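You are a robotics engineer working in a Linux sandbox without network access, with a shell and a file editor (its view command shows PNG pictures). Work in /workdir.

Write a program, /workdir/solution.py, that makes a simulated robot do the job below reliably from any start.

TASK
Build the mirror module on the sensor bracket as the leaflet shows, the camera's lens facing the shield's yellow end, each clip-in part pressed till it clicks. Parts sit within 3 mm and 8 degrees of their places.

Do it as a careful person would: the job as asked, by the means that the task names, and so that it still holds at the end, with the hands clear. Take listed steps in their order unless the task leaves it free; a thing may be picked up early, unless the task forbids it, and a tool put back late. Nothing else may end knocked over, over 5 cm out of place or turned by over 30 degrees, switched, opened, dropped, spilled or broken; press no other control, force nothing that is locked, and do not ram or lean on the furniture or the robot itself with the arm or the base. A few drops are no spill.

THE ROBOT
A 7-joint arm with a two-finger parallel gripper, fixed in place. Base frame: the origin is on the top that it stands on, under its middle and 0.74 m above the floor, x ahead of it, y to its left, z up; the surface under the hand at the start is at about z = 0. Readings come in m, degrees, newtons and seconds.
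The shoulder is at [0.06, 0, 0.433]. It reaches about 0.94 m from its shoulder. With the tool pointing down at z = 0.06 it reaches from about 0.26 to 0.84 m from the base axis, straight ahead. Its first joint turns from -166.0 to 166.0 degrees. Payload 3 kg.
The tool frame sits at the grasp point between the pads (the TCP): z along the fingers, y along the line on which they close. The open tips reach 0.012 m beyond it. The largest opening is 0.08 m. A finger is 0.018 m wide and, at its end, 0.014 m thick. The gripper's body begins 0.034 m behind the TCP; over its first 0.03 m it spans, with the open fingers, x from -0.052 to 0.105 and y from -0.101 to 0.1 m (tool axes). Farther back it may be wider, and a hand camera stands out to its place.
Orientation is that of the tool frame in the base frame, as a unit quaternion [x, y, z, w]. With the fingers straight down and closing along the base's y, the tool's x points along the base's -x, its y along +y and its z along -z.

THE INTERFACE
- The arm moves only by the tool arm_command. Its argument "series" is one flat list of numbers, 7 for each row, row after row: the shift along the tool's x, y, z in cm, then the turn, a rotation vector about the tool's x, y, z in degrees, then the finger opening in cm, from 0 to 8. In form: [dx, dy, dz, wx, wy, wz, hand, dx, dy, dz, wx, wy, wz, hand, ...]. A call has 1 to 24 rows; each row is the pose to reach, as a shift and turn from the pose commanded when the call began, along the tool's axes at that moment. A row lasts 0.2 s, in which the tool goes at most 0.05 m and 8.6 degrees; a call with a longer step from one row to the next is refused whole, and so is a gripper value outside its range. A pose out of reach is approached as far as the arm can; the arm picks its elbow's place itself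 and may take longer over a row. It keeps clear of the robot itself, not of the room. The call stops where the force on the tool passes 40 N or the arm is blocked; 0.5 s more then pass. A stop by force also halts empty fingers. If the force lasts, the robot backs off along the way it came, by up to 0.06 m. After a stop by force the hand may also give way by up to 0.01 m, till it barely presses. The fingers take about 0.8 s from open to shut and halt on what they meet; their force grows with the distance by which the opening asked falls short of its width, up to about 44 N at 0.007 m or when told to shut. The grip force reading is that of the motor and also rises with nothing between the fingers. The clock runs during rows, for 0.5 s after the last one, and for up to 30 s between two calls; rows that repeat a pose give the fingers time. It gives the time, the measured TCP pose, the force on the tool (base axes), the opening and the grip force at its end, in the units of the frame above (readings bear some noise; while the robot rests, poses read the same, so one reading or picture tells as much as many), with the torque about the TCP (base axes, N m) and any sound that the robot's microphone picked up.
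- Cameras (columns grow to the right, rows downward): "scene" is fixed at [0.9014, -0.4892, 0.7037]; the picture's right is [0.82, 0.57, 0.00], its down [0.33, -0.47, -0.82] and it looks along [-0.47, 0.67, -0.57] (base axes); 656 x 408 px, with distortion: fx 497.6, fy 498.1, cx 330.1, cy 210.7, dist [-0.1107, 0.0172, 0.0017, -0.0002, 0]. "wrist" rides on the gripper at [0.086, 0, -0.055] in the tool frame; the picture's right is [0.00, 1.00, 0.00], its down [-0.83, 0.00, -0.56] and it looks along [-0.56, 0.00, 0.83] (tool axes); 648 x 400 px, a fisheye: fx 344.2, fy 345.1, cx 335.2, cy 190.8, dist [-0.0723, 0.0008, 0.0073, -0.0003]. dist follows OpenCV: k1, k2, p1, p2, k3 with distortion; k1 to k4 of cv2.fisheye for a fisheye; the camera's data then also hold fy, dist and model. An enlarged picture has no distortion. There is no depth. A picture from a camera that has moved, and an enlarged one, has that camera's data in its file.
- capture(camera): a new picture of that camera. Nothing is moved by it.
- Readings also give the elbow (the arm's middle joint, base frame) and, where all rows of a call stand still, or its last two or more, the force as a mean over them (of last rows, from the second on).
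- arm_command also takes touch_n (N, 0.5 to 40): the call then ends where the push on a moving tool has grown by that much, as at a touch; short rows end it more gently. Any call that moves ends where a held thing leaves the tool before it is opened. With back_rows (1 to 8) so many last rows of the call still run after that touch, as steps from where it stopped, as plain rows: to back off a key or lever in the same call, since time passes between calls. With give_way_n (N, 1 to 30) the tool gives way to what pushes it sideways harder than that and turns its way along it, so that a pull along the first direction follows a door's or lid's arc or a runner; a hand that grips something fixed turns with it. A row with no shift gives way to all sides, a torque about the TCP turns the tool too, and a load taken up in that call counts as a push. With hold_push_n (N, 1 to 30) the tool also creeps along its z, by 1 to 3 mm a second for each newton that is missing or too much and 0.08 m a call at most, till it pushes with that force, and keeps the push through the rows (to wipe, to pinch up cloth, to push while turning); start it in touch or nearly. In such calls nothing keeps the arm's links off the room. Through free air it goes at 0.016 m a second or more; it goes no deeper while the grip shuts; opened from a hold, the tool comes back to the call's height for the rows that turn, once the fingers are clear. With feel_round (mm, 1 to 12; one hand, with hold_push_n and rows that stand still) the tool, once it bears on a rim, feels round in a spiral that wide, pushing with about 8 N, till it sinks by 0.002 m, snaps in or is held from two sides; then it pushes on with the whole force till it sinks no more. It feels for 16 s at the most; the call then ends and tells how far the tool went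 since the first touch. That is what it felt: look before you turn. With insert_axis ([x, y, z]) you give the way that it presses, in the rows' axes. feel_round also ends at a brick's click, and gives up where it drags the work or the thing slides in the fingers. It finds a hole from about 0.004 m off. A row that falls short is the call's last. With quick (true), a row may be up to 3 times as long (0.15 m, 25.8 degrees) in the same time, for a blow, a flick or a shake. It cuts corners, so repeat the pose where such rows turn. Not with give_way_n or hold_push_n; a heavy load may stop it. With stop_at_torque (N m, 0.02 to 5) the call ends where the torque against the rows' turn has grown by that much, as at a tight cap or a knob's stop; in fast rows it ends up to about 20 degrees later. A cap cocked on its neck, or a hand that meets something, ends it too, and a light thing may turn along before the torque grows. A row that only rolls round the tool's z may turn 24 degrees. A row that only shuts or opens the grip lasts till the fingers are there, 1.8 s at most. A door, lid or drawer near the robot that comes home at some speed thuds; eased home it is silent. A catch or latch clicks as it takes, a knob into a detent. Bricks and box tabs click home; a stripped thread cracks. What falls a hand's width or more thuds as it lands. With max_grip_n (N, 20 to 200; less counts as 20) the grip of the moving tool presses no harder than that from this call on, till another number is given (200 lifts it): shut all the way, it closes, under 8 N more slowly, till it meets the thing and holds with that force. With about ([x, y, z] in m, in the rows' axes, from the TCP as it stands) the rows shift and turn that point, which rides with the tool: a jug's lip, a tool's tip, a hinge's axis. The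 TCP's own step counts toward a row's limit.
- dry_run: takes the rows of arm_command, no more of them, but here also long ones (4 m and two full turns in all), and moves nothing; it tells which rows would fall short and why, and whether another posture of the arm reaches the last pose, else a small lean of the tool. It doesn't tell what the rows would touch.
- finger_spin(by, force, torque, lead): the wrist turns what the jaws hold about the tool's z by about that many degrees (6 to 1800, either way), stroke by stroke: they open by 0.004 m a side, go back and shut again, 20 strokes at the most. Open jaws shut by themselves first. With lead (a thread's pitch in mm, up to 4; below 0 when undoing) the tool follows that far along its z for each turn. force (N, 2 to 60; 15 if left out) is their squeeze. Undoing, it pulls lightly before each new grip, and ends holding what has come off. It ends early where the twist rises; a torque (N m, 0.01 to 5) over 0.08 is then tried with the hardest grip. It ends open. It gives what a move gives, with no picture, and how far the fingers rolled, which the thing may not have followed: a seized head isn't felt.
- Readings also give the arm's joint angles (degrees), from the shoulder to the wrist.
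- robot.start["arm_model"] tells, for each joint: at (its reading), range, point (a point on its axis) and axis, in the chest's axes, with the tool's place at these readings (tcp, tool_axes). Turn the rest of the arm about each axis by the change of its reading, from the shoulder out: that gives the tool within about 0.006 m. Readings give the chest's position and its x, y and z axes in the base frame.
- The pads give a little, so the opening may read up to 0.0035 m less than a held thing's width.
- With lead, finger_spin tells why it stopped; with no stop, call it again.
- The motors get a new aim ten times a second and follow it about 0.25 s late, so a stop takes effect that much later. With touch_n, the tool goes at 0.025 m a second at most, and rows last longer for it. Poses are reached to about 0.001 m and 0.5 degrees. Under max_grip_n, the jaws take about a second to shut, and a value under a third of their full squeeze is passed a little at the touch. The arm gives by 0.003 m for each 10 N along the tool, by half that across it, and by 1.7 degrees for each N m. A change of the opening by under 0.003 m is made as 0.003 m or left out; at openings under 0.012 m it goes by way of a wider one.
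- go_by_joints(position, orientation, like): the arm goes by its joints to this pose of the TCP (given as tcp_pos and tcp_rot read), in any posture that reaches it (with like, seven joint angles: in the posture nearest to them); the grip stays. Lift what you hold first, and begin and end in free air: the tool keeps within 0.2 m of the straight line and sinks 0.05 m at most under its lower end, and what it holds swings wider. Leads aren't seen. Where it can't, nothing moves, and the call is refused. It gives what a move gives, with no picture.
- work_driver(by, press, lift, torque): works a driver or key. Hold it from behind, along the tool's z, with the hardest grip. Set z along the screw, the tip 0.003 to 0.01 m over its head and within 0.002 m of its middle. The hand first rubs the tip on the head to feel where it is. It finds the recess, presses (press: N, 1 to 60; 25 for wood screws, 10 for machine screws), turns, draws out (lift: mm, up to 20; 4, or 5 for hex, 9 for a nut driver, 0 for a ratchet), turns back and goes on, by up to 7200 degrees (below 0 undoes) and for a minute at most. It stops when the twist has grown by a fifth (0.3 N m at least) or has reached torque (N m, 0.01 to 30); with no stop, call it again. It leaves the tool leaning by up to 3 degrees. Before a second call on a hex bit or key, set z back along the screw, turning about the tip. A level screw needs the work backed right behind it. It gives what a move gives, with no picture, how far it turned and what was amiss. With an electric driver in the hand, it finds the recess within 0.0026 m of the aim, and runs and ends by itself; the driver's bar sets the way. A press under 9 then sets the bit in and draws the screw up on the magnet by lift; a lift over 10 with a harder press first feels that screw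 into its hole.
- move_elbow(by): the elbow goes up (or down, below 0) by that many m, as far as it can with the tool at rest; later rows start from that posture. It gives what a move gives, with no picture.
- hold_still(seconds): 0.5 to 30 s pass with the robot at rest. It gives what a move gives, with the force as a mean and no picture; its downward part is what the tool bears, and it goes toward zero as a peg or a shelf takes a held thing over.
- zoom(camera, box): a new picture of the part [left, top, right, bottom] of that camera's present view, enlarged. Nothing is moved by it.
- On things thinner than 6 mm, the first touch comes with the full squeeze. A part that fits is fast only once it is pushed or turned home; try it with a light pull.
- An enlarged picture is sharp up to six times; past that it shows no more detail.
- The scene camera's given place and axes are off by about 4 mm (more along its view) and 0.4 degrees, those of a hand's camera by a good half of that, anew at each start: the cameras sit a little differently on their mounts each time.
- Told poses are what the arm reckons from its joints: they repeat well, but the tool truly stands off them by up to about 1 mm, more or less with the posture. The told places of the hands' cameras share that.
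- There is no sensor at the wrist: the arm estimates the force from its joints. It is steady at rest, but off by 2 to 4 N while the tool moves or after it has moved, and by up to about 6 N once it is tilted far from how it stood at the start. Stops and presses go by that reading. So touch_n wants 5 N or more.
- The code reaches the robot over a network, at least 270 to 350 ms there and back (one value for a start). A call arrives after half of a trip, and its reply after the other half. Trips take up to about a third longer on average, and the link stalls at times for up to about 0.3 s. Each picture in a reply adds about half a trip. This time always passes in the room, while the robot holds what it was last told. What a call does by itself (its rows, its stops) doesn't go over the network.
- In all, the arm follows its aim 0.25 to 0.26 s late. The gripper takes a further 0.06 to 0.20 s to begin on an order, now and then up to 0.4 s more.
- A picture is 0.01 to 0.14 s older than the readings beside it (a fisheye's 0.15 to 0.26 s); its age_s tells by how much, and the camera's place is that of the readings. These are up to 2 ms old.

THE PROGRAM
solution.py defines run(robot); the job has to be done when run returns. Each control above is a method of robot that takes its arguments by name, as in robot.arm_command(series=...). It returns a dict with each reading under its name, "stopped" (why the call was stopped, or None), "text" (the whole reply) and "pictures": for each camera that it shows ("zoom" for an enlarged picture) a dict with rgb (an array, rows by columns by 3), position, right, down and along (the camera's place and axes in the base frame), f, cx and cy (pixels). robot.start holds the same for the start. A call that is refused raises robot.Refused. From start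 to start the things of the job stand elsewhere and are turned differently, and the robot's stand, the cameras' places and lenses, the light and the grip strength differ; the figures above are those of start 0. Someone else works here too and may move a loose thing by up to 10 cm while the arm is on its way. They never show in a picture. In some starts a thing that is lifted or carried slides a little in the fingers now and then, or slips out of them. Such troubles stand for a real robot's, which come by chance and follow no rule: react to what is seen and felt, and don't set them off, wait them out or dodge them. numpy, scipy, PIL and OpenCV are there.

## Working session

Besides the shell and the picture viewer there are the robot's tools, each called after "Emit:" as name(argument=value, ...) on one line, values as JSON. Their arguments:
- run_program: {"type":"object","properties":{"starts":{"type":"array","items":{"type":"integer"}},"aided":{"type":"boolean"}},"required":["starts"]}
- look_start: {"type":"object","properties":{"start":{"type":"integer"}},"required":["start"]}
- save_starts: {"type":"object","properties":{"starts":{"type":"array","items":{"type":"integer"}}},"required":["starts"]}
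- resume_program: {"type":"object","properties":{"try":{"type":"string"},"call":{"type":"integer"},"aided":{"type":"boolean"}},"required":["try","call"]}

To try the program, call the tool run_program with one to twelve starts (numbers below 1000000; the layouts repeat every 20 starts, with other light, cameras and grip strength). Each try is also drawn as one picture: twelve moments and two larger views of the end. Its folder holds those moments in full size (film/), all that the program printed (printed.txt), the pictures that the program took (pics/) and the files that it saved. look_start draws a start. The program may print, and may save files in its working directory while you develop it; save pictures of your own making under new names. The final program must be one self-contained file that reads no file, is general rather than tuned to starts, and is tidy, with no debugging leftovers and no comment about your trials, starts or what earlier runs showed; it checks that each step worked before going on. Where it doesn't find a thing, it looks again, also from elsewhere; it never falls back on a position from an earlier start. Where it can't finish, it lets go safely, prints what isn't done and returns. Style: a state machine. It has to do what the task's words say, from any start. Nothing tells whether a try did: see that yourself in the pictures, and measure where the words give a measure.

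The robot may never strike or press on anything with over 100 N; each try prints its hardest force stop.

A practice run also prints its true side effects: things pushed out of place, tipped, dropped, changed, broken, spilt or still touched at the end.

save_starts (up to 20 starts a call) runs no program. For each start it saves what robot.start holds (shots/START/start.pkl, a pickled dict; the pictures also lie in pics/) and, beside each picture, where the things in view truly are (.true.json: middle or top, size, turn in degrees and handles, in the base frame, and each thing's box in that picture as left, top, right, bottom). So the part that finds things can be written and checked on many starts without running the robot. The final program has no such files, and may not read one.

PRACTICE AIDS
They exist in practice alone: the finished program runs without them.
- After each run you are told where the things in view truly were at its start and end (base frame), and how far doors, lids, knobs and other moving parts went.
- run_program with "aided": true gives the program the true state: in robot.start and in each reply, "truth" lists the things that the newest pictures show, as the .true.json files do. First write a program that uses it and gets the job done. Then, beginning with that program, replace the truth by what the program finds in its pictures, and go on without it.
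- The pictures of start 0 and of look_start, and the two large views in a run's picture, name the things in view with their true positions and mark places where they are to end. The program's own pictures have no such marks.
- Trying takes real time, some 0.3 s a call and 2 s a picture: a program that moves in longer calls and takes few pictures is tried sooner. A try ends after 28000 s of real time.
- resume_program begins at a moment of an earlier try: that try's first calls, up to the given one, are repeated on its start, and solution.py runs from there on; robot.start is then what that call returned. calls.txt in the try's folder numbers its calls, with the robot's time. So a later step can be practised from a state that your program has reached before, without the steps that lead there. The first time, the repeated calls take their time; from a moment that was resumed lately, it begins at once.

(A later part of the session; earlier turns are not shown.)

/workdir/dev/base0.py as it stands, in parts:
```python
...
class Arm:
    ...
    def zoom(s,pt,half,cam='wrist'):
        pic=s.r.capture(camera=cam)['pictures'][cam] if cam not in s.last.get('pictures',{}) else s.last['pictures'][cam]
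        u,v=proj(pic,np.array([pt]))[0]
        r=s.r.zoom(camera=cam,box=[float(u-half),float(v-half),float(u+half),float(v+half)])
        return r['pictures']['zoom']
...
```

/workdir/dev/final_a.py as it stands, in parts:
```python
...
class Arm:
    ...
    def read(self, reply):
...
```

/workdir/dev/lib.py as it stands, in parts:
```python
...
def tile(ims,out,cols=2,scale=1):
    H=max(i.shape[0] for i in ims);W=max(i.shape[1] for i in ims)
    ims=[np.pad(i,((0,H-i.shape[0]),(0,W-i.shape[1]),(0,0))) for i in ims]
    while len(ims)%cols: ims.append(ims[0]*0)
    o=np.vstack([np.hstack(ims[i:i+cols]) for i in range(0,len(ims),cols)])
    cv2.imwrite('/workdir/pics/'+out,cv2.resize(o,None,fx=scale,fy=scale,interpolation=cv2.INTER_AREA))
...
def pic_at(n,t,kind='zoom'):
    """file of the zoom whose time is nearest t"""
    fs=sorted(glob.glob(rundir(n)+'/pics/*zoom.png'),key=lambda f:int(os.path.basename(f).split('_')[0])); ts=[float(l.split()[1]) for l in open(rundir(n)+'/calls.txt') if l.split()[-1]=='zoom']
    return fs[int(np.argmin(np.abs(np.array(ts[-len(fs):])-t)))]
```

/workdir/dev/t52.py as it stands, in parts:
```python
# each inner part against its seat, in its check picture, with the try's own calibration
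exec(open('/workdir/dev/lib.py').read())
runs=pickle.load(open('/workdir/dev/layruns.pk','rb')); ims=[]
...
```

```bash
cd /workdir && sed -n 1,330p src/80_job.py
```

```text
# -------------------------------------------------------------------------------- the state machine

TOUCH, PRESS = 8, 31        # newtons that count as a touch, and those of the hardest press
LOOKS = 14                  # pictures in one round of a search

Lead = namedtuple("Lead", "rank part middle radius")


class Stuck(Exception):
    """The job can't be taken further."""


class Job:
    """Each state is a method that does one step, checks it and gives the next state."""

    def __init__(self, robot):
        self.robot, self.arm = robot, Arm(robot)
        self.eyes = Eyes(robot, self.arm)
        self.parts = [Part(kind) for kind, _, _ in LEAFLET_STEPS]
        self.room = Room(self.parts)
        self.planner = Planner(self.arm.model, self.room)
        self.router = Router(self.planner)
        self.step, self.tries = 0, Counter()
        self.part = self.move = None
        self.in_hand = None         # pose of the held part in the tool's frame
        self.last_seen = None       # where a part was before it went missing
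        self.looks, self.leads, self.followed = 0, [], []
        self.first_views = []
        self.trouble = None

    def run(self):
        state = self.find_bracket
        while state is not None:
            try:
                state = state()
            except Exception as trouble:
                self.say(_tb.format_exc())  #dbg
                state = None if state == self.withdraw else self.after(trouble)
        left = [kind.name for kind, _, _ in LEAFLET_STEPS[self.step:]]
        print(f"Not fitted: {', '.join(left)} ({self.trouble})." if left else "The mirror module is built.")

    # .................................................................................. helpers

    def after(self, trouble):
        """The state that follows a fault: the step is begun anew a few times, then the job is given up."""
        self.tries["faults"] += 1
        if self.trouble is not None:
            return self.withdraw
        if isinstance(trouble, Stuck) or self.tries["faults"] > 4:
            self.trouble = trouble
            return self.give_up
        return self.find_bracket if self.room.bench is None else self.begin_anew

    def count(self, what, most):
        """Counts a try at something for the present step, and gives up after the last."""
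        self.tries[self.step, what] += 1
        if self.tries[self.step, what] > most:
            raise Stuck(f"too many tries to {what}")
        return self.tries[self.step, what]

    def travel(self, goal):
        """Goes through free air to a posture.  Tells whether it got there."""
        load = None if self.in_hand is None else (self.part, self.in_hand)
        shun = []
        for _ in range(4):
            chain = self.router.route(self.arm.joints, goal, max(self.arm.width, self.arm.opening), load, shun)
            if chain is None:
                return False
            try:
                for leg in zip(chain, chain[1:]):
                    if not self.arm.swing(leg[1]):
                        return False
                self.arm.settle()
                return True
            except self.robot.Refused:
                self.say(f"refused: {_tb.format_exc().splitlines()[-1]}")  #dbg
                shun.append(leg)
        return False

    def face(self, target, distance, **options):
        """Brings the camera to face a point."""
        postures = self.router.viewpoints(target, distance, self.arm.joints, self.eyes.place, **options)
        return any(self.travel(posture) for posture in postures[:4])

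    def views_round(self, middle, points, turned):
        """Pictures from up to three sides, enlarged if there are points that they are to take in."""
        bearing = np.degrees(np.arctan2(middle[1], middle[0])) + turned
        for side in (0, 120, 240):
            if self.face(middle, 0.3, headings=bearing + side + np.arange(-30, 31, 10), slant=25):
                yield self.eyes.wide() if points is None else self.eyes.close(points)

    def plan_of(self, view, but=None):
        return Plan(view, self.room.bracket, self.room.shapes(but) + self.eyes.hand())

    def seat(self):
        _, at, height = LEAFLET_STEPS[self.step]
        return self.room.bracket @ pose(np.r_[at, height] * MM)

    def loose(self):
        return [part for part in self.parts if not part.seated]

    def missing(self):
        return [part for part in self.parts if part.where is None]

    def holds(self):
        return -4 * MM < self.arm.width - self.move.width < 1.5 * MM

    def is_home(self, where):
        """Whether the present part, seen in this pose, is fitted."""
        kind = self.part.kind
        if kind.clicks:
            return self.arm.clicks > 0 and kind.alike(where, self.seat(), 4 * MM, 8)
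        return kind.alike(where, self.seat(), 2.5 * MM, 6)

    def grip(self):
        return self.move.grip(inverse(self.in_hand))

    # ........................................................................ getting to know the bench

    def bracket_in(self, view, guesses):
        fits = [fit_on_table(view, BRACKET, guess @ about_z(half), 10, 5, self.eyes.hand(), 0.4)
                for guess in guesses for half in (0, 180)]
        return max(fits, key=lambda fit: fit[1], default=(None, 0))

    def find_bracket(self):
        """The fixed camera tells roughly where the bracket is; the hand's camera makes sure."""
        self.arm.line(raised(self.arm.tool, max(0.33 - self.arm.tool[2, 3], 0)), 0.04)
        scene = self.eyes.scene()
        guess, share = self.bracket_in(scene, bracket_guesses(scene))
        places = [about_z(bearing) @ pose((0.5, 0, 0)) for bearing in (0, 50, -50, 100, -100)]
        for place in [guess] * (share > 0.35) + places:
            if not self.face(place[:3, 3], 0.5):
                continue
            wide = self.eyes.wide()
            where, share = self.bracket_in(wide, bracket_guesses(wide))
            self.say(f"bracket {share:.2f}")  #dbg
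            if share > 0.4:
                self.room.bracket = where
                return lambda: self.find_leaflet([scene, wide])
        raise Stuck("the bracket was not found")

    def find_leaflet(self, views):
        """The leaflet is the tallest thing in the arm's way."""
        where, score = fit_leaflet([self.plan_of(view) for view in views])
        self.say(f"leaflet {score:.2f} {where[:2, 3]} {yaw_of(where):.0f}")  #dbg
        if score < 0.55 and len(views) < 4:
            self.face(apply(self.room.bracket, [0.12 * (-1)**len(views), 0.12, 0]), 0.5)
            return lambda: self.find_leaflet([*views, self.eyes.wide()])
        self.room.leaflet, self.room.floor = where, CARTON_HEIGHT
        return self.measure_bracket

    def measure_bracket(self):
        """Views from three sides give the bracket's true pose and how the camera sits on the hand."""
        views, rough, hands = [], [], []
        turned = 40 * self.count("measure the bracket", 3)
        for view in self.views_round(self.room.bracket[:3, 3], apply(self.room.bracket, BRACKET.hull), turned):
            where, share = fit_on_table(view, BRACKET, self.room.bracket, 8, 3, self.eyes.hand(), 0.4)
            self.say(f"  view {share:.2f} {where[:2, 3]}")  #dbg
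            if share > 0.4:
                views, rough, hands = [*views, view], [*rough, where], [*hands, self.eyes.hand()]
        if len(views) < 2:
            return self.measure_bracket
        bracket, mount, share = calibrate(views, rough, hands)
        self.say(f"calibrated {share:.2f} {bracket[:2, 3] * 1000} {yaw_of(bracket):.2f} {mount[:3, 3] * 1000} {turn_of(mount)}")  #dbg
        if share < 0.4:
            return self.measure_bracket
        self.room.bracket, self.eyes.mount, self.room.bench = bracket, mount, Bench(bracket)
        return self.survey

    def survey(self):
        """Looks at whatever of the bench isn't explained yet, till all parts and cartons are known."""
        self.leads = sorted((lead for lead in self.leads if lead.part.where is None), key=first)
        if self.leads:
            self.followed.append(self.leads.pop(0))
            return lambda: self.examine(*self.followed[-1][1:])
        bench = self.room.bench
        open_ = bench.unexplained(self.room.shapes(), self.arm.model.shoulder)
        worth = cv2.GaussianBlur(open_.astype(np.float32), (0, 0), 7) * open_
        self.say(f"survey: {open_.sum()} open, worth {worth.max():.2f}, missing {[p.kind.name for p in self.missing()]}")  #dbg
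        if not self.missing() and (self.last_seen is not None or worth.max() < 0.3 or self.looks >= LOOKS - 1):
            return self.choose
        self.looks += 1
        if not open_.any() or self.looks % LOOKS == 0:
            return self.widen_search
        if self.last_seen is not None:
            worth = np.sqrt(worth) * np.exp(-np.linalg.norm(bench.points - self.last_seen, axis=-1) / 0.1)
        target = bench.points[np.unravel_index(np.argmax(worth), worth.shape)]
        bench.looks += 0.5 * (np.linalg.norm(bench.points - target, axis=-1) < 0.05)
        if self.face(target, 0.42):
            self.take_stock(self.eyes.wide())
        return self.survey

    def widen_search(self):
        """Starts a new round in which the missing parts may lie in any way; after that, trusts no place."""
        self.looks = LOOKS * -(-self.looks // LOOKS)
        if self.looks > 3 * LOOKS:
            raise Stuck(f"the {self.missing()[0].kind.name} was not found")
        for part in self.parts:
            part.fallen |= part.where is None and self.looks != 2 * LOOKS
            if self.looks == 2 * LOOKS and not part.seated:
                part.where = None
        self.followed = []
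        self.room.bench.forget()
        return self.survey

    def take_stock(self, wide):
        """Enlarges each unknown patch of a picture to see whether it is a missing part."""
        if len(self.first_views) < 6:
            self.first_views.append(wide)
            self.room.leaflet = refit_leaflet(self.first_views, self.room.leaflet)
        plan, done = self.plan_of(wide), []
        for _ in range(12):
            kinds = {part.kind for part in self.missing() if not part.fallen}
            guesses = [(score, kind, where) for kind in kinds for score, where in plan.guesses(kind)
                       if all(np.linalg.norm(where[:3, 3] - at) > 0.04 for at in done)]
            if not guesses:
                break
            _, kind, where = max(guesses, key=lambda guess: guess[0] + 2 * guess[1].radius)
            done.append(where[:3, 3])
            round_it = level(circle(max(kind.radius + 0.02, 0.085), where[:2, 3], facets=8), 0.015)
            for part in self.recognise(self.plan_of(self.eyes.close(round_it))):
                plan.hide(part.kind.shape, part.where)
        for part in self.missing():
            if part.fallen:
                self.note_leads(plan, part)
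        self.room.bench.add(plan)
        self.room.bench.outline_cartons(self.room.shapes())

    def recognise(self, plan):
        """Gives a place to each missing part that a close picture shows, and a better one to a doubtful part."""
        while self.missing():
            doubtful = [part for part in self.loose() if not part.fallen and part.to_beat() < PLAIN]
            parts = {part.kind: part for part in sorted(doubtful, key=Part.to_beat, reverse=True)}.values()
            fits = [(*plan.best_fit(part.kind), part) for part in parts]
            self.say("   " + " ".join(f"{p.kind.name}={s:.2f}" for s, _, p in fits if s))  #dbg
            fits = [fit for fit in fits if fit[0] > fit[2].to_beat()]
            if not fits:
                return
            share, where, part = max(fits, key=first)
            part.where, part.share = where, share
            plan.hide(part.kind.shape, where)
            yield part

    def note_leads(self, plan, part):
        """Places where a fallen part may be: new patches of its tone, and the bracket."""
        lost_at = self.room.bracket[:3, 3] if self.last_seen is None else self.last_seen
        leads = [Lead(0.3, part, self.room.bracket[:3, 3], 0.14)]
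        for outline, patch in plan.patches_like(part.kind, 0.2):
            centre, radius = cv2.minEnclosingCircle(plan.points(outline)[:, :2].astype(np.float32))
            rank = np.linalg.norm(centre - lost_at[:2]) + 0.25 * (not self.room.bench.was_bare(patch))
            if rank < 0.35 or self.room.bench.was_bare(patch) or self.looks > LOOKS:
                leads.append(Lead(rank, part, np.r_[centre, 0], np.clip(radius, 0.03, 0.14)))
        self.leads += [lead for lead in leads if not any(
            old.part is part and np.linalg.norm(old.middle - lead.middle) < 0.04 for old in self.followed)]
        self.say(f"   leads {[(round(l.rank, 2), l.middle[:2], round(l.radius, 3)) for l in self.leads]}")  #dbg

    def examine(self, part, middle, radius):
        """Looks from three sides for a part that may lie in any way within `radius` of a point."""
        kind, things = part.kind, self.room.shapes(but=part)
        round_it = level(circle(min(radius + kind.shape.size, 0.15), middle[:2], facets=12), max(middle[2], 0.02))
        traces = [Traces(view, things + self.eyes.hand(), kind.tone)
                  for view in self.views_round(middle, round_it, 40 * self.count("examine a part", 40))]
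        _, share, where = hunt(traces, kind, middle, radius, things, part.where) if len(traces) > 1 else (0, 0, None)
        self.say(f"  examine {kind.name} {middle} r {radius:.2f} views {len(traces)} share {share:.2f} " + ("" if where is None else f"{apply(where, kind.shape.middle)} tilt {180 - lean_of(where):.0f}"))  #dbg
        if radius > 0.06 and share > HELD:
            return lambda: self.examine(part, apply(where, kind.shape.middle), 0.02)
        if share < SURE:
            return self.survey if part.where is None else self.search([part])
        if kind is SENSOR_LENS and where[2, 2] < 0:                 # its two faces are alike
            where = where @ pose(2 * kind.shape.middle) @ about_x(180)
        if part is self.part and self.is_home(where):
            return self.next_step
        for other in self.loose():
            if other.share < PLAIN and other.covers(apply(where, kind.shape.middle)):
                other.where = None
        at_rest = kind.at_rest(where)
        part.where, part.fallen, part.share = (where, True, share) if at_rest is None else (at_rest, False, share)
        return self.survey if self.missing() else self.choose

    def search(self, parts):
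        """Forgets where these parts were and has the survey look for them."""
        self.last_seen = (self.arm.tool if parts[0].where is None else parts[0].where)[:3, 3] * [1, 1, 0]
        for part in parts:
            part.where = None
        self.looks, self.leads, self.followed = 0, [], []
        self.room.floor = CARTON_HEIGHT
        self.room.bench.forget()
        return self.survey

    # ............................................................................ fetching a part

    def choose(self):
        """Plans the next move of the part that the leaflet asks for."""
        kind = LEAFLET_STEPS[self.step][0]
        self.count(f"fetch the {kind.name}", 20)
        self.room.floor = 1.5 * MM
        loose = sorted((part for part in self.loose() if part.kind is kind), key=lambda part: not part.fallen)
        for plan in (lambda part: self.planner.next_move(part, self.seat()), self.planner.drag_move):
            for self.part in loose[:1] if loose[0].fallen else loose:
                self.move = plan(self.part)
                if self.move is not None:
                    self.say(f"== {kind.name}: cost {self.move.cost:.1f} w {self.move.width * 1000:.0f} lean {lean_of(self.move.pick.tool):.0f} > {lean_of(self.move.put.tool):.0f} seat {self.move.put.seat} tilt {180 - lean_of(self.move.pick.where):.0f} > {180 - lean_of(self.move.put.where):.0f}")  #dbg
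                    self.part.where = self.move.pick.where
                    return self.approach
        return self.look_around

    def look_around(self):
        """Takes a closer look at a part that the hand can't get at, and measures the cartons near it."""
        room, middle = self.room, self.part.where[:3, 3]
        turned = 40 * self.count(f"get at the {self.part.kind.name}", 4)
        room.floor = CARTON_HEIGHT
        near = [outline.mean(axis=0) for outline in room.bench.cartons_near(middle)]
        plans = [self.plan_of(view) for view in self.views_round(np.mean([middle, *near], axis=0), None, turned)]
        for plan in plans:
            room.bench.add(plan)
        room.bench.outline_cartons(room.shapes())
        for outline in room.bench.cartons_near(middle) if len(plans) > 1 else ():
            shape, where, share = fit_carton(plans, outline)
            self.say(f"  carton {share:.2f} {where[:2, 3]} {shape.high - shape.low}")  #dbg
            if share > PLAIN:
                room.cartons.append((shape, where))
        self.planner.refused.clear()
        return self.search([part for part in self.loose() if gap(part.where, self.part.where)[0] < 0.2])

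    def approach(self):
        """Goes to the part and makes sure that it still lies where it was seen."""
        part, pick = self.part, self.move.pick
        self.arm.jaws(self.move.span + PLAY)
```

```bash
cd /workdir && python3 - <<'E'
exec(open('/workdir/dev/lib.py').read())
d='runs/042_start131'
F=sorted(glob.glob(d+'/pics/*zoom.png'),key=lambda f:int(os.path.basename(f).split('_')[0]))
Z=[int(l.split()[0]) for l in open(d+'/calls.txt') if l.split()[3]=='zoom']
ims=[]
for f,n in zip(F,Z):
    if 278<=n<=303:
        im=cv2.resize(cv2.imread(f),(400,400)); cv2.putText(im,f'{n} {os.path.basename(f)[:3]}',(2,16),0,0.6,(0,0,255),1); ims.append(im)
tile(ims,'h131.png',4)
E
awk 'NR>270 && NR<304{printf "%s:%s:%s ", $1, int($2), substr($4,1,4)}' runs/042_start131/calls.txt
```

```text
271:544:arm_ 272:546:arm_ 273:548:arm_ 274:550:arm_ 275:552:arm_ 276:552:zoom 277:556:arm_ 278:558:go_b 279:560:go_b 280:561:hold 281:562:zoom 282:566:go_b 283:567:hold 284:567:capt 285:568:zoom 286:574:go_b 287:575:hold 288:576:zoom 289:580:go_b 290:581:hold 291:581:capt 292:582:zoom 293:588:go_b 294:589:hold 295:590:zoom 296:594:go_b 297:595:hold 298:595:capt 299:596:zoom 300:602:go_b 301:603:hold 302:603:zoom 303:608:go_b 
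```

View /workdir/pics/h131.png

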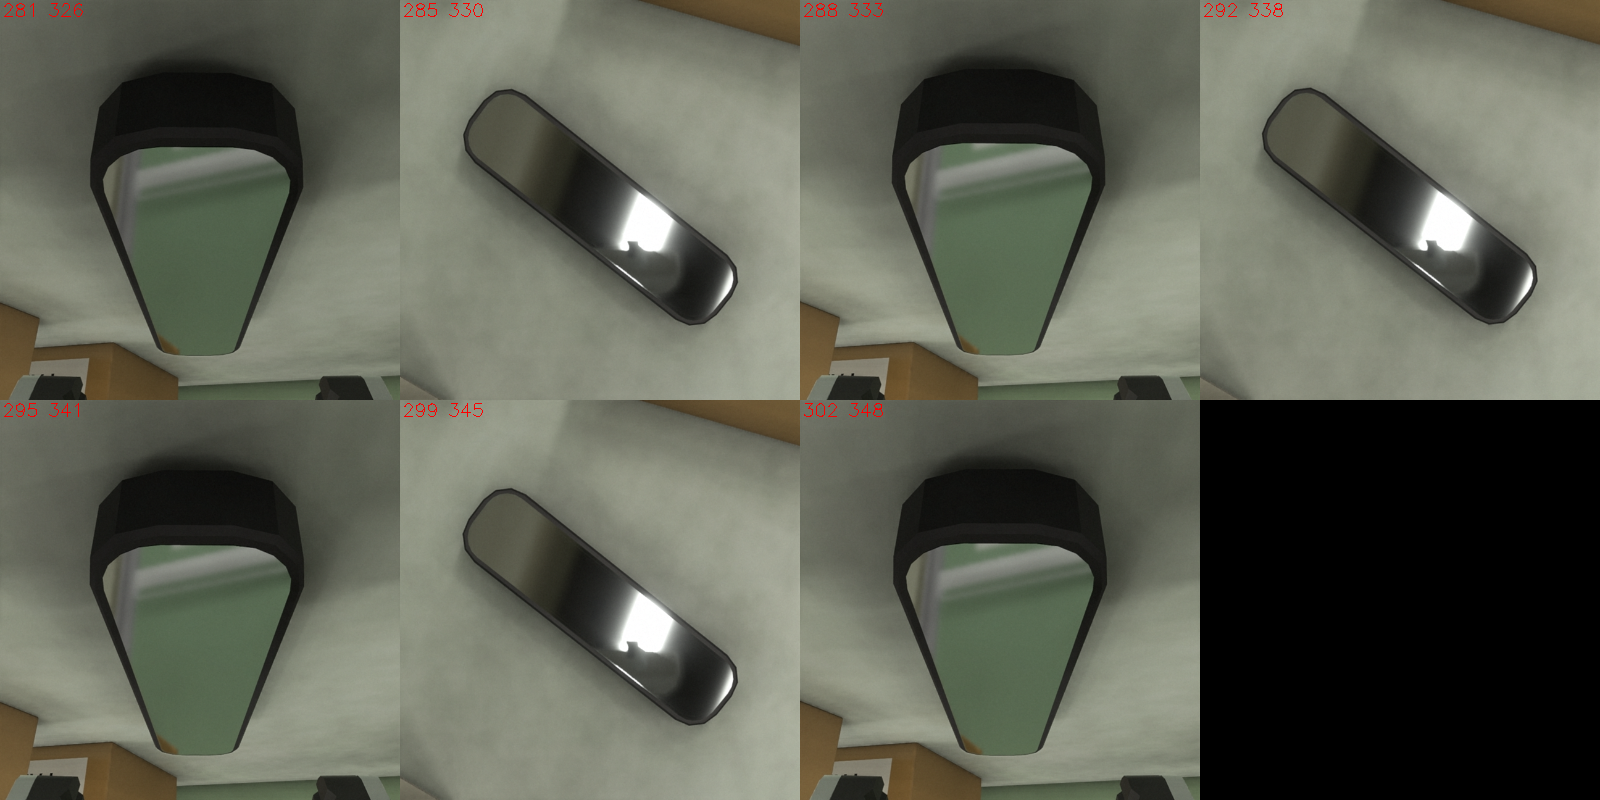

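```bash
cd /workdir && sed -n 327,603p src/80_job.py
```

```text
    def approach(self):
        """Goes to the part and makes sure that it still lies where it was seen."""
        part, pick = self.part, self.move.pick
        self.arm.jaws(self.move.span + PLAY)
        if not self.travel(pick.joints):
            self.planner.refused.append(pick.tool)
            return self.choose
        if not self.look_again(part):
            return self.search([part])
        grip = self.move.grip(inverse(pick.where) @ pick.tool)
        station = self.planner.station(part, part.where, grip, lifted=self.move.width > 0)
        if np.isinf(station.costs[0]) or not part.kind.alike(pick.where, part.where, 0.008, 6):
            return self.choose
        self.move = self.move._replace(pick=station.stop(grip, 0))
        return self.grasp if self.move.width else self.drag

    def look_again(self, part):
        """Measures a loose part from close by.  Tells whether it was there."""
        kind, before = part.kind, part.where
        plan = self.plan_of(self.eyes.close(apply(before, kind.shape.grown(0.02))), but=part)
        spins = kind.round and abs(before[2, 2]) > 0.99
        middle = pose(apply(before, kind.shape.middle))
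        angles = [0] if spins or part.fallen else [0, 90, 180, 270]
        starts = [middle @ about_z(angle) @ inverse(middle) @ before for angle in angles]
        fits = [fit_on_table(plan.view, kind.shape, start, reach, 0 if spins else reach, plan.things)
                for start, reach in [(before, 2), *itertools.product(starts, [6])]]
        where, share = max(fits, key=lambda fit: fit[1] + 0.04 * (gap(fit[0], before)[1] < 45))
        if share < 0.7 and not part.fallen:
            share, where = max((share, where), plan.best_fit(kind), key=first)
        self.say(f"  look {[round(f[1], 2) for f in fits]} {share:.2f}")  #dbg
        if share < (HELD if part.fallen else SURE):
            return False
        where = min((where @ way_round for way_round in kind.turns), key=lambda twin: gap(twin, before)[1])
        if spins:
            where = pose(where[:3, 3], before[:3, :3])
        foot, spread = pose(where[:3, 3]), (3, 3, 0.4, 0.01, 0.01, 0.01)
        shifted, _ = fit_freely(plan.view, [(kind.shape, where)], foot, spread, plan.things)
        part.where, part.share = shifted @ inverse(foot) @ where, share
        self.say(f"    moved {(part.where - before)[:3, 3] * 1000} {gap(before, where)[1]:.1f}")  #dbg
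        return True

    def drag(self):
        """Draws the part along the bench under the shut fingertips."""
        arm, part, pick, put = self.arm, self.part, self.move.pick, self.move.put
        shift = pose((put.where - pick.where)[:3, 3])
        if arm.line(pose(pick.way) @ pick.tool) and arm.line(pick.tool, touch_n=TOUCH):
            idle = arm.force
            arm.line(raised(pick.tool, -15 * MM), 0.002, touch_n=5)
            arm.bear(idle + 5 * UP)
            self.say(f"  drag touch {(arm.tool - pick.tool)[:3, 3] * 1000} {arm.force}")  #dbg
            arm.line(shift @ arm.tool, 0.0015, **arm.pushing(6, -UP))
            self.say(f"  drag end {(arm.tool - put.tool)[:3, 3] * 1000} {arm.force}")  #dbg
            part.where = shift @ part.where
        else:
            self.planner.refused.append(pick.tool)
        arm.line(raised(arm.tool, 8 * MM))
        arm.line(pose(pick.way) @ arm.tool)
        return self.choose if self.look_again(part) else self.search([part])

    def grasp(self):
        """Takes the part and lifts it; the opening tells whether it is held."""
        part, pick, arm = self.part, self.move.pick, self.arm
        above = pose(pick.way) @ pick.tool
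        if arm.line(above) and arm.line(pick.tool, touch_n=TOUCH):
            arm.jaws(0)
            self.say(f"  grasp off {(inverse(pick.tool) @ arm.tool)[:3, 3] * 1000} width {arm.width * 1000:.1f}")  #dbg
            if self.holds():
                self.in_hand, part.where = inverse(pick.tool) @ part.where, None
                arm.line(above)
                return self.carry
            arm.jaws(self.move.span + PLAY)
        elif arm.stopped is None:
            self.planner.refused.append(pick.tool)
        self.say(f"  grasp failed {arm.stopped} {gap(arm.tool, pick.tool)}")  #dbg
        arm.line(above)
        if self.count("grasp", 12) % 2 == 0:
            self.planner.refused.append(pick.tool)
        near = [other for other in self.loose() if gap(other.where, part.where)[0] < 0.25]
        return self.search([part, *near])

    def carry(self):
        """Takes the part over its place; the opening tells whether it is still held."""
        arrived = self.holds() and self.travel(self.move.put.joints)
        if not self.holds():
            return self.lost
        if not arrived:
            self.planner.refused.append(self.move.put.tool)
            return self.replan
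        return self.line_up

    def replan(self):
        """Finds a place for the part as it now sits in the fingers."""
        tries = self.count("carry", 18)
        move = self.planner.next_move(self.part, self.seat(), self.grip()) if tries % 4 else None
        self.say(f"  replan {move and (move.cost, move.put.seat)}")  #dbg
        if move is None:
            return self.put_aside if tries % 8 else self.lower
        self.move = move
        return self.carry

    def put_aside(self):
        """Makes for the bench, to start afresh with this part."""
        stop = self.planner.anywhere(self.part, self.grip())
        if stop is None:
            return self.lower
        self.move, self.part.fallen = self.move._replace(put=stop), True
        return self.carry

    def lower(self):
        """Sets a part that can't be taken anywhere down where it is."""
        self.arm.line(raised(self.arm.tool, -self.arm.tool[2, 3]), touch_n=TOUCH)
        return self.lost

    def lost(self):
        """Clears the place where a part has left the fingers, and has it looked for."""
        self.say(f"  LOST at {self.arm.tool[:3, 3]} {self.arm.stopped}")  #dbg
        self.in_hand, self.part.fallen = None, True
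        self.arm.jaws(self.move.span + SEAT_PLAY)
        self.arm.line(raised(self.arm.tool, max(CARTON_HEIGHT + 0.04 - self.arm.tool[2, 3], 0)))
        self.arm.jaws(0.08)
        return self.search([self.part])

    # ............................................................................ putting it in

    def line_up(self):
        """Holds the part just over its place and measures how it sits in the fingers."""
        arm, put, kind = self.arm, self.move.put, self.part.kind
        self.count("line up", 20)
        over = pose(unit(put.way) * (kind.depth * put.seat + 15 * MM)) @ put.where
        arm.line(over @ inverse(self.in_hand), touch_n=TOUCH)
        if not self.holds():
            return self.lost
        view = self.eyes.close(apply(arm.tool @ self.in_hand, kind.shape.grown(0.006)))
        in_hand, share = fit_held(view, kind.shape, arm.tool, self.in_hand, self.eyes.hand())
        _snap(self, "held", tool=arm.tool, width=arm.width)  #dbg
        self.say(f"  in hand {share:.2f} {(in_hand @ inverse(self.in_hand))[:3, 3] * 1000} {turn_of(in_hand @ inverse(self.in_hand))} snap {len(_snaps) - 1}")  #dbg
        if share > HELD:
            self.in_hand = in_hand
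        if np.isinf(self.planner.station(self.part, raised(put.where, 0.5 * MM), self.grip(), put.seat).costs[0]):
            arm.line(pose(put.way) @ put.tool)
            return self.replan
        if not put.seat:
            return self.set_down
        view = self.eyes.close(apply(put.where, level(oblong(0.1, 0.1), 0)))
        seat = self.seat_in(view, put.where, [(kind.shape, arm.tool @ self.in_hand)])
        return lambda: self.insert(seat)

    def seat_in(self, view, seat, others):
        """A seat's pose as this picture shows it."""
        built = [(BRACKET, self.room.bracket), *[(part.kind.shape, part.where) for part in self.parts if part.seated]]
        seen, share = fit_freely(view, built, seat, (0.6, 0.6, 0.6, 0.15, 0.15, 0.2), others + self.eyes.hand())
        self.say(f"  seat {share:.2f} {(seen - seat)[:3, 3] * 1000} {turn_of(seen @ inverse(seat))}")  #dbg
        return seen if share > 0.35 else seat

    def bear_down(self, home, hardest):
        """Lowers the tool towards a pose and presses ever harder, till the part is home or goes no
        further.  Tells whether the part has entered its seat."""
        arm, kind, idle = self.arm, self.part.kind, self.arm.force
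        arm.line(home, 0.002, touch_n=6)
        for _ in range(14):
            push, height = (arm.force - idle)[2], (arm.tool - home)[2, 3]
            self.say(f"  press {(arm.tool - home)[:3, 3] * 1000} {arm.force - idle} {arm.clicks}")  #dbg
            entered = height < kind.depth - MM
            if ((arm.clicks > 0 if kind.clicks else height < MM) or push > (hardest if entered else min(hardest, TOUCH))
                    or self.in_hand is not None and not self.holds()):
                break
            arm.bear(idle + min(max(push, 6) + 7, hardest + 2) * UP)
        arm.bear(idle + 2 * UP)
        return entered or arm.clicks > 0

    def insert(self, seat):
        """Lowers the part into its seat and, if it is held near its middle, presses it home."""
        arm, kind = self.arm, self.part.kind
        home = seat @ inverse(self.in_hand)
        for height in (4, 1.5):
            arm.line(raised(home, kind.depth + height * MM), 0.004, touch_n=TOUCH)
        self.say(f"  over {(arm.tool - home)[:3, 3] * 1000} {turn_of(arm.tool @ inverse(home))}")  #dbg
        entered = self.bear_down(home, 4 if kind.askew(inverse(self.in_hand)) else PRESS)
        if not self.holds():
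            return self.lost
        if entered:
            return self.let_go
        arm.line(raised(home, kind.depth + 10 * MM))
        return self.line_up if self.count("set the part in", 9) % 3 else self.put_aside

    def let_go(self):
        """Leaves the part in its seat."""
        self.arm.jaws(self.move.span + SEAT_PLAY)
        self.part.where, self.in_hand = self.move.put.where, None
        self.arm.line(raised(self.arm.tool, WAY))
        return self.check_seat

    def check_seat(self):
        """Sees whether the part is home, lies loose in its seat or is somewhere else."""
        part, kind, seat = self.part, self.part.kind, self.move.put.where
        view = self.eyes.close(np.vstack([apply(seat, kind.shape.hull), apply(seat, level(oblong(0.1, 0.1), 0))]))
        seat, others = self.seat_in(view, seat, [(kind.shape, seat)]), self.room.shapes(part) + self.eyes.hand()
        heights = (0,) if self.arm.clicks > 0 else np.arange(0, kind.depth, 2.5 * MM)
        fits = [fit_freely(view, [(kind.shape, guess)], guess, (0.5, 0.5, 3, 2, 2, 1), others)
                for guess in (raised(seat, height) for height in heights)]
        where, share = max(fits, key=lambda fit: fit[1])
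        self.say(f"  check {share:.2f} {(where - seat)[:3, 3] * 1000} {turn_of(inverse(seat) @ where)}")  #dbg
        if share > HELD and self.is_home(where):
            return self.next_step
        if share > HELD and kind.alike(where, seat, kind.depth, 6) and self.count("press the part home", 9) % 3:
            part.where = where
            return self.press_on
        part.fallen = True
        return lambda: self.examine(part, apply(seat, kind.shape.middle), 0.02)

    def press_on(self):
        """Presses a part that lies loose in its seat with the shut fingertips."""
        arm, part = self.arm, self.part
        stop = self.planner.press_stop(part)
        if stop is None:
            return self.check_seat
        above = pose(stop.way) @ stop.tool
        arm.jaws(0)
        if self.travel(stop.joints) and arm.line(above) and arm.line(stop.tool, touch_n=TOUCH):
            self.bear_down(raised(stop.tool, (self.seat() - part.where)[2, 3] - HOVER), PRESS)
            arm.line(stop.tool)
            arm.line(above)
        else:
            self.planner.refused.append(stop.tool)
        return self.check_seat

    def next_step(self):
        """Counts the part as fitted."""
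        self.part.where, self.part.seated, self.part.fallen = self.seat(), True, False
        self.part, self.step, self.arm.clicks = None, self.step + 1, 0
        if self.step == len(LEAFLET_STEPS):
            return self.withdraw
        return self.survey if self.missing() else self.choose

    def set_down(self):
        """Puts the part on the bench, to take it again with another grip."""
        arm, part, put = self.arm, self.part, self.move.put
        goal = put.where @ inverse(self.in_hand)
        arm.line(pose(unit(put.way) * 6 * MM) @ goal, touch_n=TOUCH)
        arm.line(raised(goal, -2 * MM), 0.002, touch_n=5)
        self.say(f"  set down {(arm.tool - goal)[:3, 3] * 1000} {arm.force}")  #dbg
        if not self.holds():
            return self.lost
        arm.jaws(self.move.span + PLAY)
        part.where, self.in_hand = put.where, None
        arm.line(pose(put.way) @ goal)
        if self.trouble:
            return self.withdraw
        if part.fallen:
            return lambda: self.examine(part, apply(put.where, part.kind.shape.middle), 0.03)
        return self.choose

    def begin_anew(self):
        """Backs off from a step that broke off and trusts no loose part's place."""
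        self.arm.line(raised(self.arm.tool, WAY))
        if self.in_hand is not None:
            return self.put_aside
        return self.search(self.loose())

    def give_up(self):
        """Puts down what the hand holds."""
        stop = None if self.in_hand is None else self.planner.anywhere(self.part, self.grip())
        if stop is None or not self.travel(stop.joints) or not self.holds():
            return self.withdraw
        self.move = self.move._replace(put=stop)
        return self.set_down

    def withdraw(self):
        """Leaves the hand open and clear of everything."""
        if self.in_hand is not None:
            self.lower()
            self.arm.jaws(self.move.span + PLAY)
        self.arm.line(raised(self.arm.tool, 0.08))


def run(robot):
    Job(robot).run()
```

```bash
cd /workdir && cat src/30_fit.py; grep -n "SURE\b.*=\|PLAIN.*=\|HELD.*=" src/*.py | head; grep -n -i "head" src/25_models.py src/27_parts.py
```

```text
# --------------------------------------------------------------------------------- edge fitting

class Sight:
    """One shape in one view.  `place(values)` gives its pose in the camera's frame; `others` are
    (shape, pose in the base frame) that may stand in front of it."""

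    def __init__(self, view, shape, place, others=()):
        self.view, self.shape, self.place, self.others = view, shape, place, others

    def pixels(self, values, index):
        return self.view.pixels(apply(self.place(values), self.shape.points[index]))

    def in_sight(self, values, most):
        local = self.place(values)
        index = self.shape.seen_from(np.linalg.inv(local)[:3, 3])
        index = index[apply(local, self.shape.points[index])[:, 2] > 0.02]
        index = index[self.view.shows(self.pixels(values, index))]
        if len(index) > most:
            index = index[np.linspace(0, len(index) - 1, most).astype(int)]
        for shape, where in self.others:
            back = inverse(where) @ self.view.camera
            index = index[~shape.hides(apply(back @ local, self.shape.points[index]), back[:3, 3])]
        return index

    def probe(self, values, reach, most=700):
        """Looks across each visible edge, `reach` mm to either side.  Gives the offsets (mm) and
        strengths of the picture's edges there, and how each offset follows the values."""
        index = self.in_sight(values, most)
        if len(index) < 2:
            return np.zeros((0, PEAKS)), np.zeros((0, PEAKS)), np.zeros((0, len(values))), np.zeros(0)
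        local = self.place(values)
        points = apply(local, self.shape.points[index])
        at = self.view.pixels(points)
        along = unit(self.view.pixels(points + self.shape.tangents[index] @ local[:3, :3].T * 1e-4) - at)
        across = along[:, ::-1] * [-1, 1]
        scale = self.view.focal[0] * MM / np.median(points[:, 2])
        rates = np.stack([np.sum((self.pixels(values + step, index) - at) * across, axis=1) / 0.01
                          for step in np.eye(len(values)) * 0.01], axis=1) / scale
        offsets, strengths = edges_across(self.view, at, across, reach * scale, 1.5 if scale > 5 else 0.9)
        return offsets / scale, strengths, rates, np.full(len(index), 1 / scale)


PEAKS = 8


def edges_across(view, at, across, reach, blur):
    """The strongest edges of a picture on short lines: their offsets and strengths (0 to 1)."""
    half = int(reach) + 3
    steps = np.arange(-half, half + 1, dtype=np.float32)
    line = at[:, None] + across[:, None] * steps[None, :, None]
    smooth, du, dv = (sample(image, line) for image in view.slopes(blur))
    nu, nv = across[:, None, :1], across[:, None, 1:]
    slope = np.linalg.norm(du * nu + dv * nv, axis=2)
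    askew = np.linalg.norm(dv * nu - du * nv, axis=2)
    contrast = np.maximum(slope - askew - 0.35 / blur**2, 0) * blur / (smooth.mean(axis=2) + 40)
    left, mid, right = slope[:, :-2], slope[:, 1:-1], slope[:, 2:]
    strength = np.where((mid > left) & (mid >= right), contrast[:, 1:-1], 0)
    strength = strength**2 / (strength**2 + 0.022**2)
    offset = steps[1:-1] + np.clip((right - left) / np.maximum(2 * (2 * mid - left - right), 1e-6), -0.5, 0.5)
    pad = ((0, 0), (0, max(0, PEAKS - strength.shape[1])))
    strength, offset = np.pad(strength, pad), np.pad(offset, pad)
    best = np.argpartition(-strength, PEAKS - 1, axis=1)[:, :PEAKS]
    return np.take_along_axis(offset, best, 1), np.take_along_axis(strength, best, 1)


def probe_all(sights, values, reach, most=700):
    return [np.concatenate(column) for column in zip(*[s.probe(values, reach, most) for s in sights])]


def sweep(sights, values, spans, reach, cells=11):
    """Tries a grid of changes to the values, within `spans`, and gives the best."""
    offsets, strengths, rates, pixel = probe_all(sights, values, reach, 260)
    if len(offsets) < 10:
        return values
    axes = [np.linspace(-span, span, cells) if span else [0.0] for span in spans]
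    trials = np.array(list(itertools.product(*axes)))
    width = max(reach / cells * 0.55, np.median(pixel))
    bins = np.linspace(-reach, reach, 81)
    table = np.max(strengths[:, None] * np.exp(-0.5 * ((bins[None, :, None] - offsets[:, None]) / width)**2), axis=2)
    table[:, [0, -1]] = 0
    cell = np.clip(np.rint((trials @ rates.T + reach) / (2 * reach) * 80), 0, 80).astype(int)
    return values + trials[np.argmax(table[np.arange(len(table)), cell].sum(axis=1))]


def settle(sights, values, spread, widths=(0.8, 0.4, 0.2, 0.12), prior=None):
    """Robust least squares on the edges.  `spread` tells how far each value may be from `prior`.
    Gives the values and the share of the drawing's visible edges that the pictures bear out."""
    values = np.array(values, float)
    prior = np.zeros(len(values)) if prior is None else prior
    stiffness = np.diag(1 / np.asarray(spread, float)**2)
    share = 0.0
    for width in widths:
        offsets, strengths, rates, pixel = probe_all(sights, values, 3 * width + 0.3)
        if len(offsets) < 10:
            return values, 0.0
        sigma = np.maximum(width, 0.6 * pixel)[:, None]
        rows, change = np.arange(len(offsets)), np.zeros(len(values))
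        for _ in range(6):
            miss = offsets - (rates @ change)[:, None]
            weights = strengths * np.exp(-0.5 * (miss / sigma)**2)
            best = np.argmax(weights, axis=1)
            weight = weights[rows, best] / (3 * sigma[:, 0])**2
            change = np.linalg.solve((rates.T * weight) @ rates + stiffness,
                                     (rates.T * weight) @ offsets[rows, best] + stiffness @ (prior - values))
        values = values + change
        share = float(np.mean(np.max(strengths * (np.abs(miss) < 2 * sigma), axis=1)))
    return values, share

src/27_parts.py:5:SURE = 0.5                  # share of a drawing's edges that a picture must bear out
src/27_parts.py:6:HELD = 0.4                  # the same for a part between the fingers or in its seat
src/27_parts.py:7:PLAIN = 0.62                # the share that leaves no doubt
src/25_models.py:75:HEAD = Shape([np.vstack([block(210, 56, 7, 26, 20, 1.7), level(oblong(196, 42, 13), 0)])],
src/27_parts.py:140:MIRROR_HEAD = Kind(
src/27_parts.py:141:    "mirror head", HEAD, "dark", 2, 9,
src/27_parts.py:150:                 (MIRROR_HEAD, BUTTON_AT, DECK + 52)]
```

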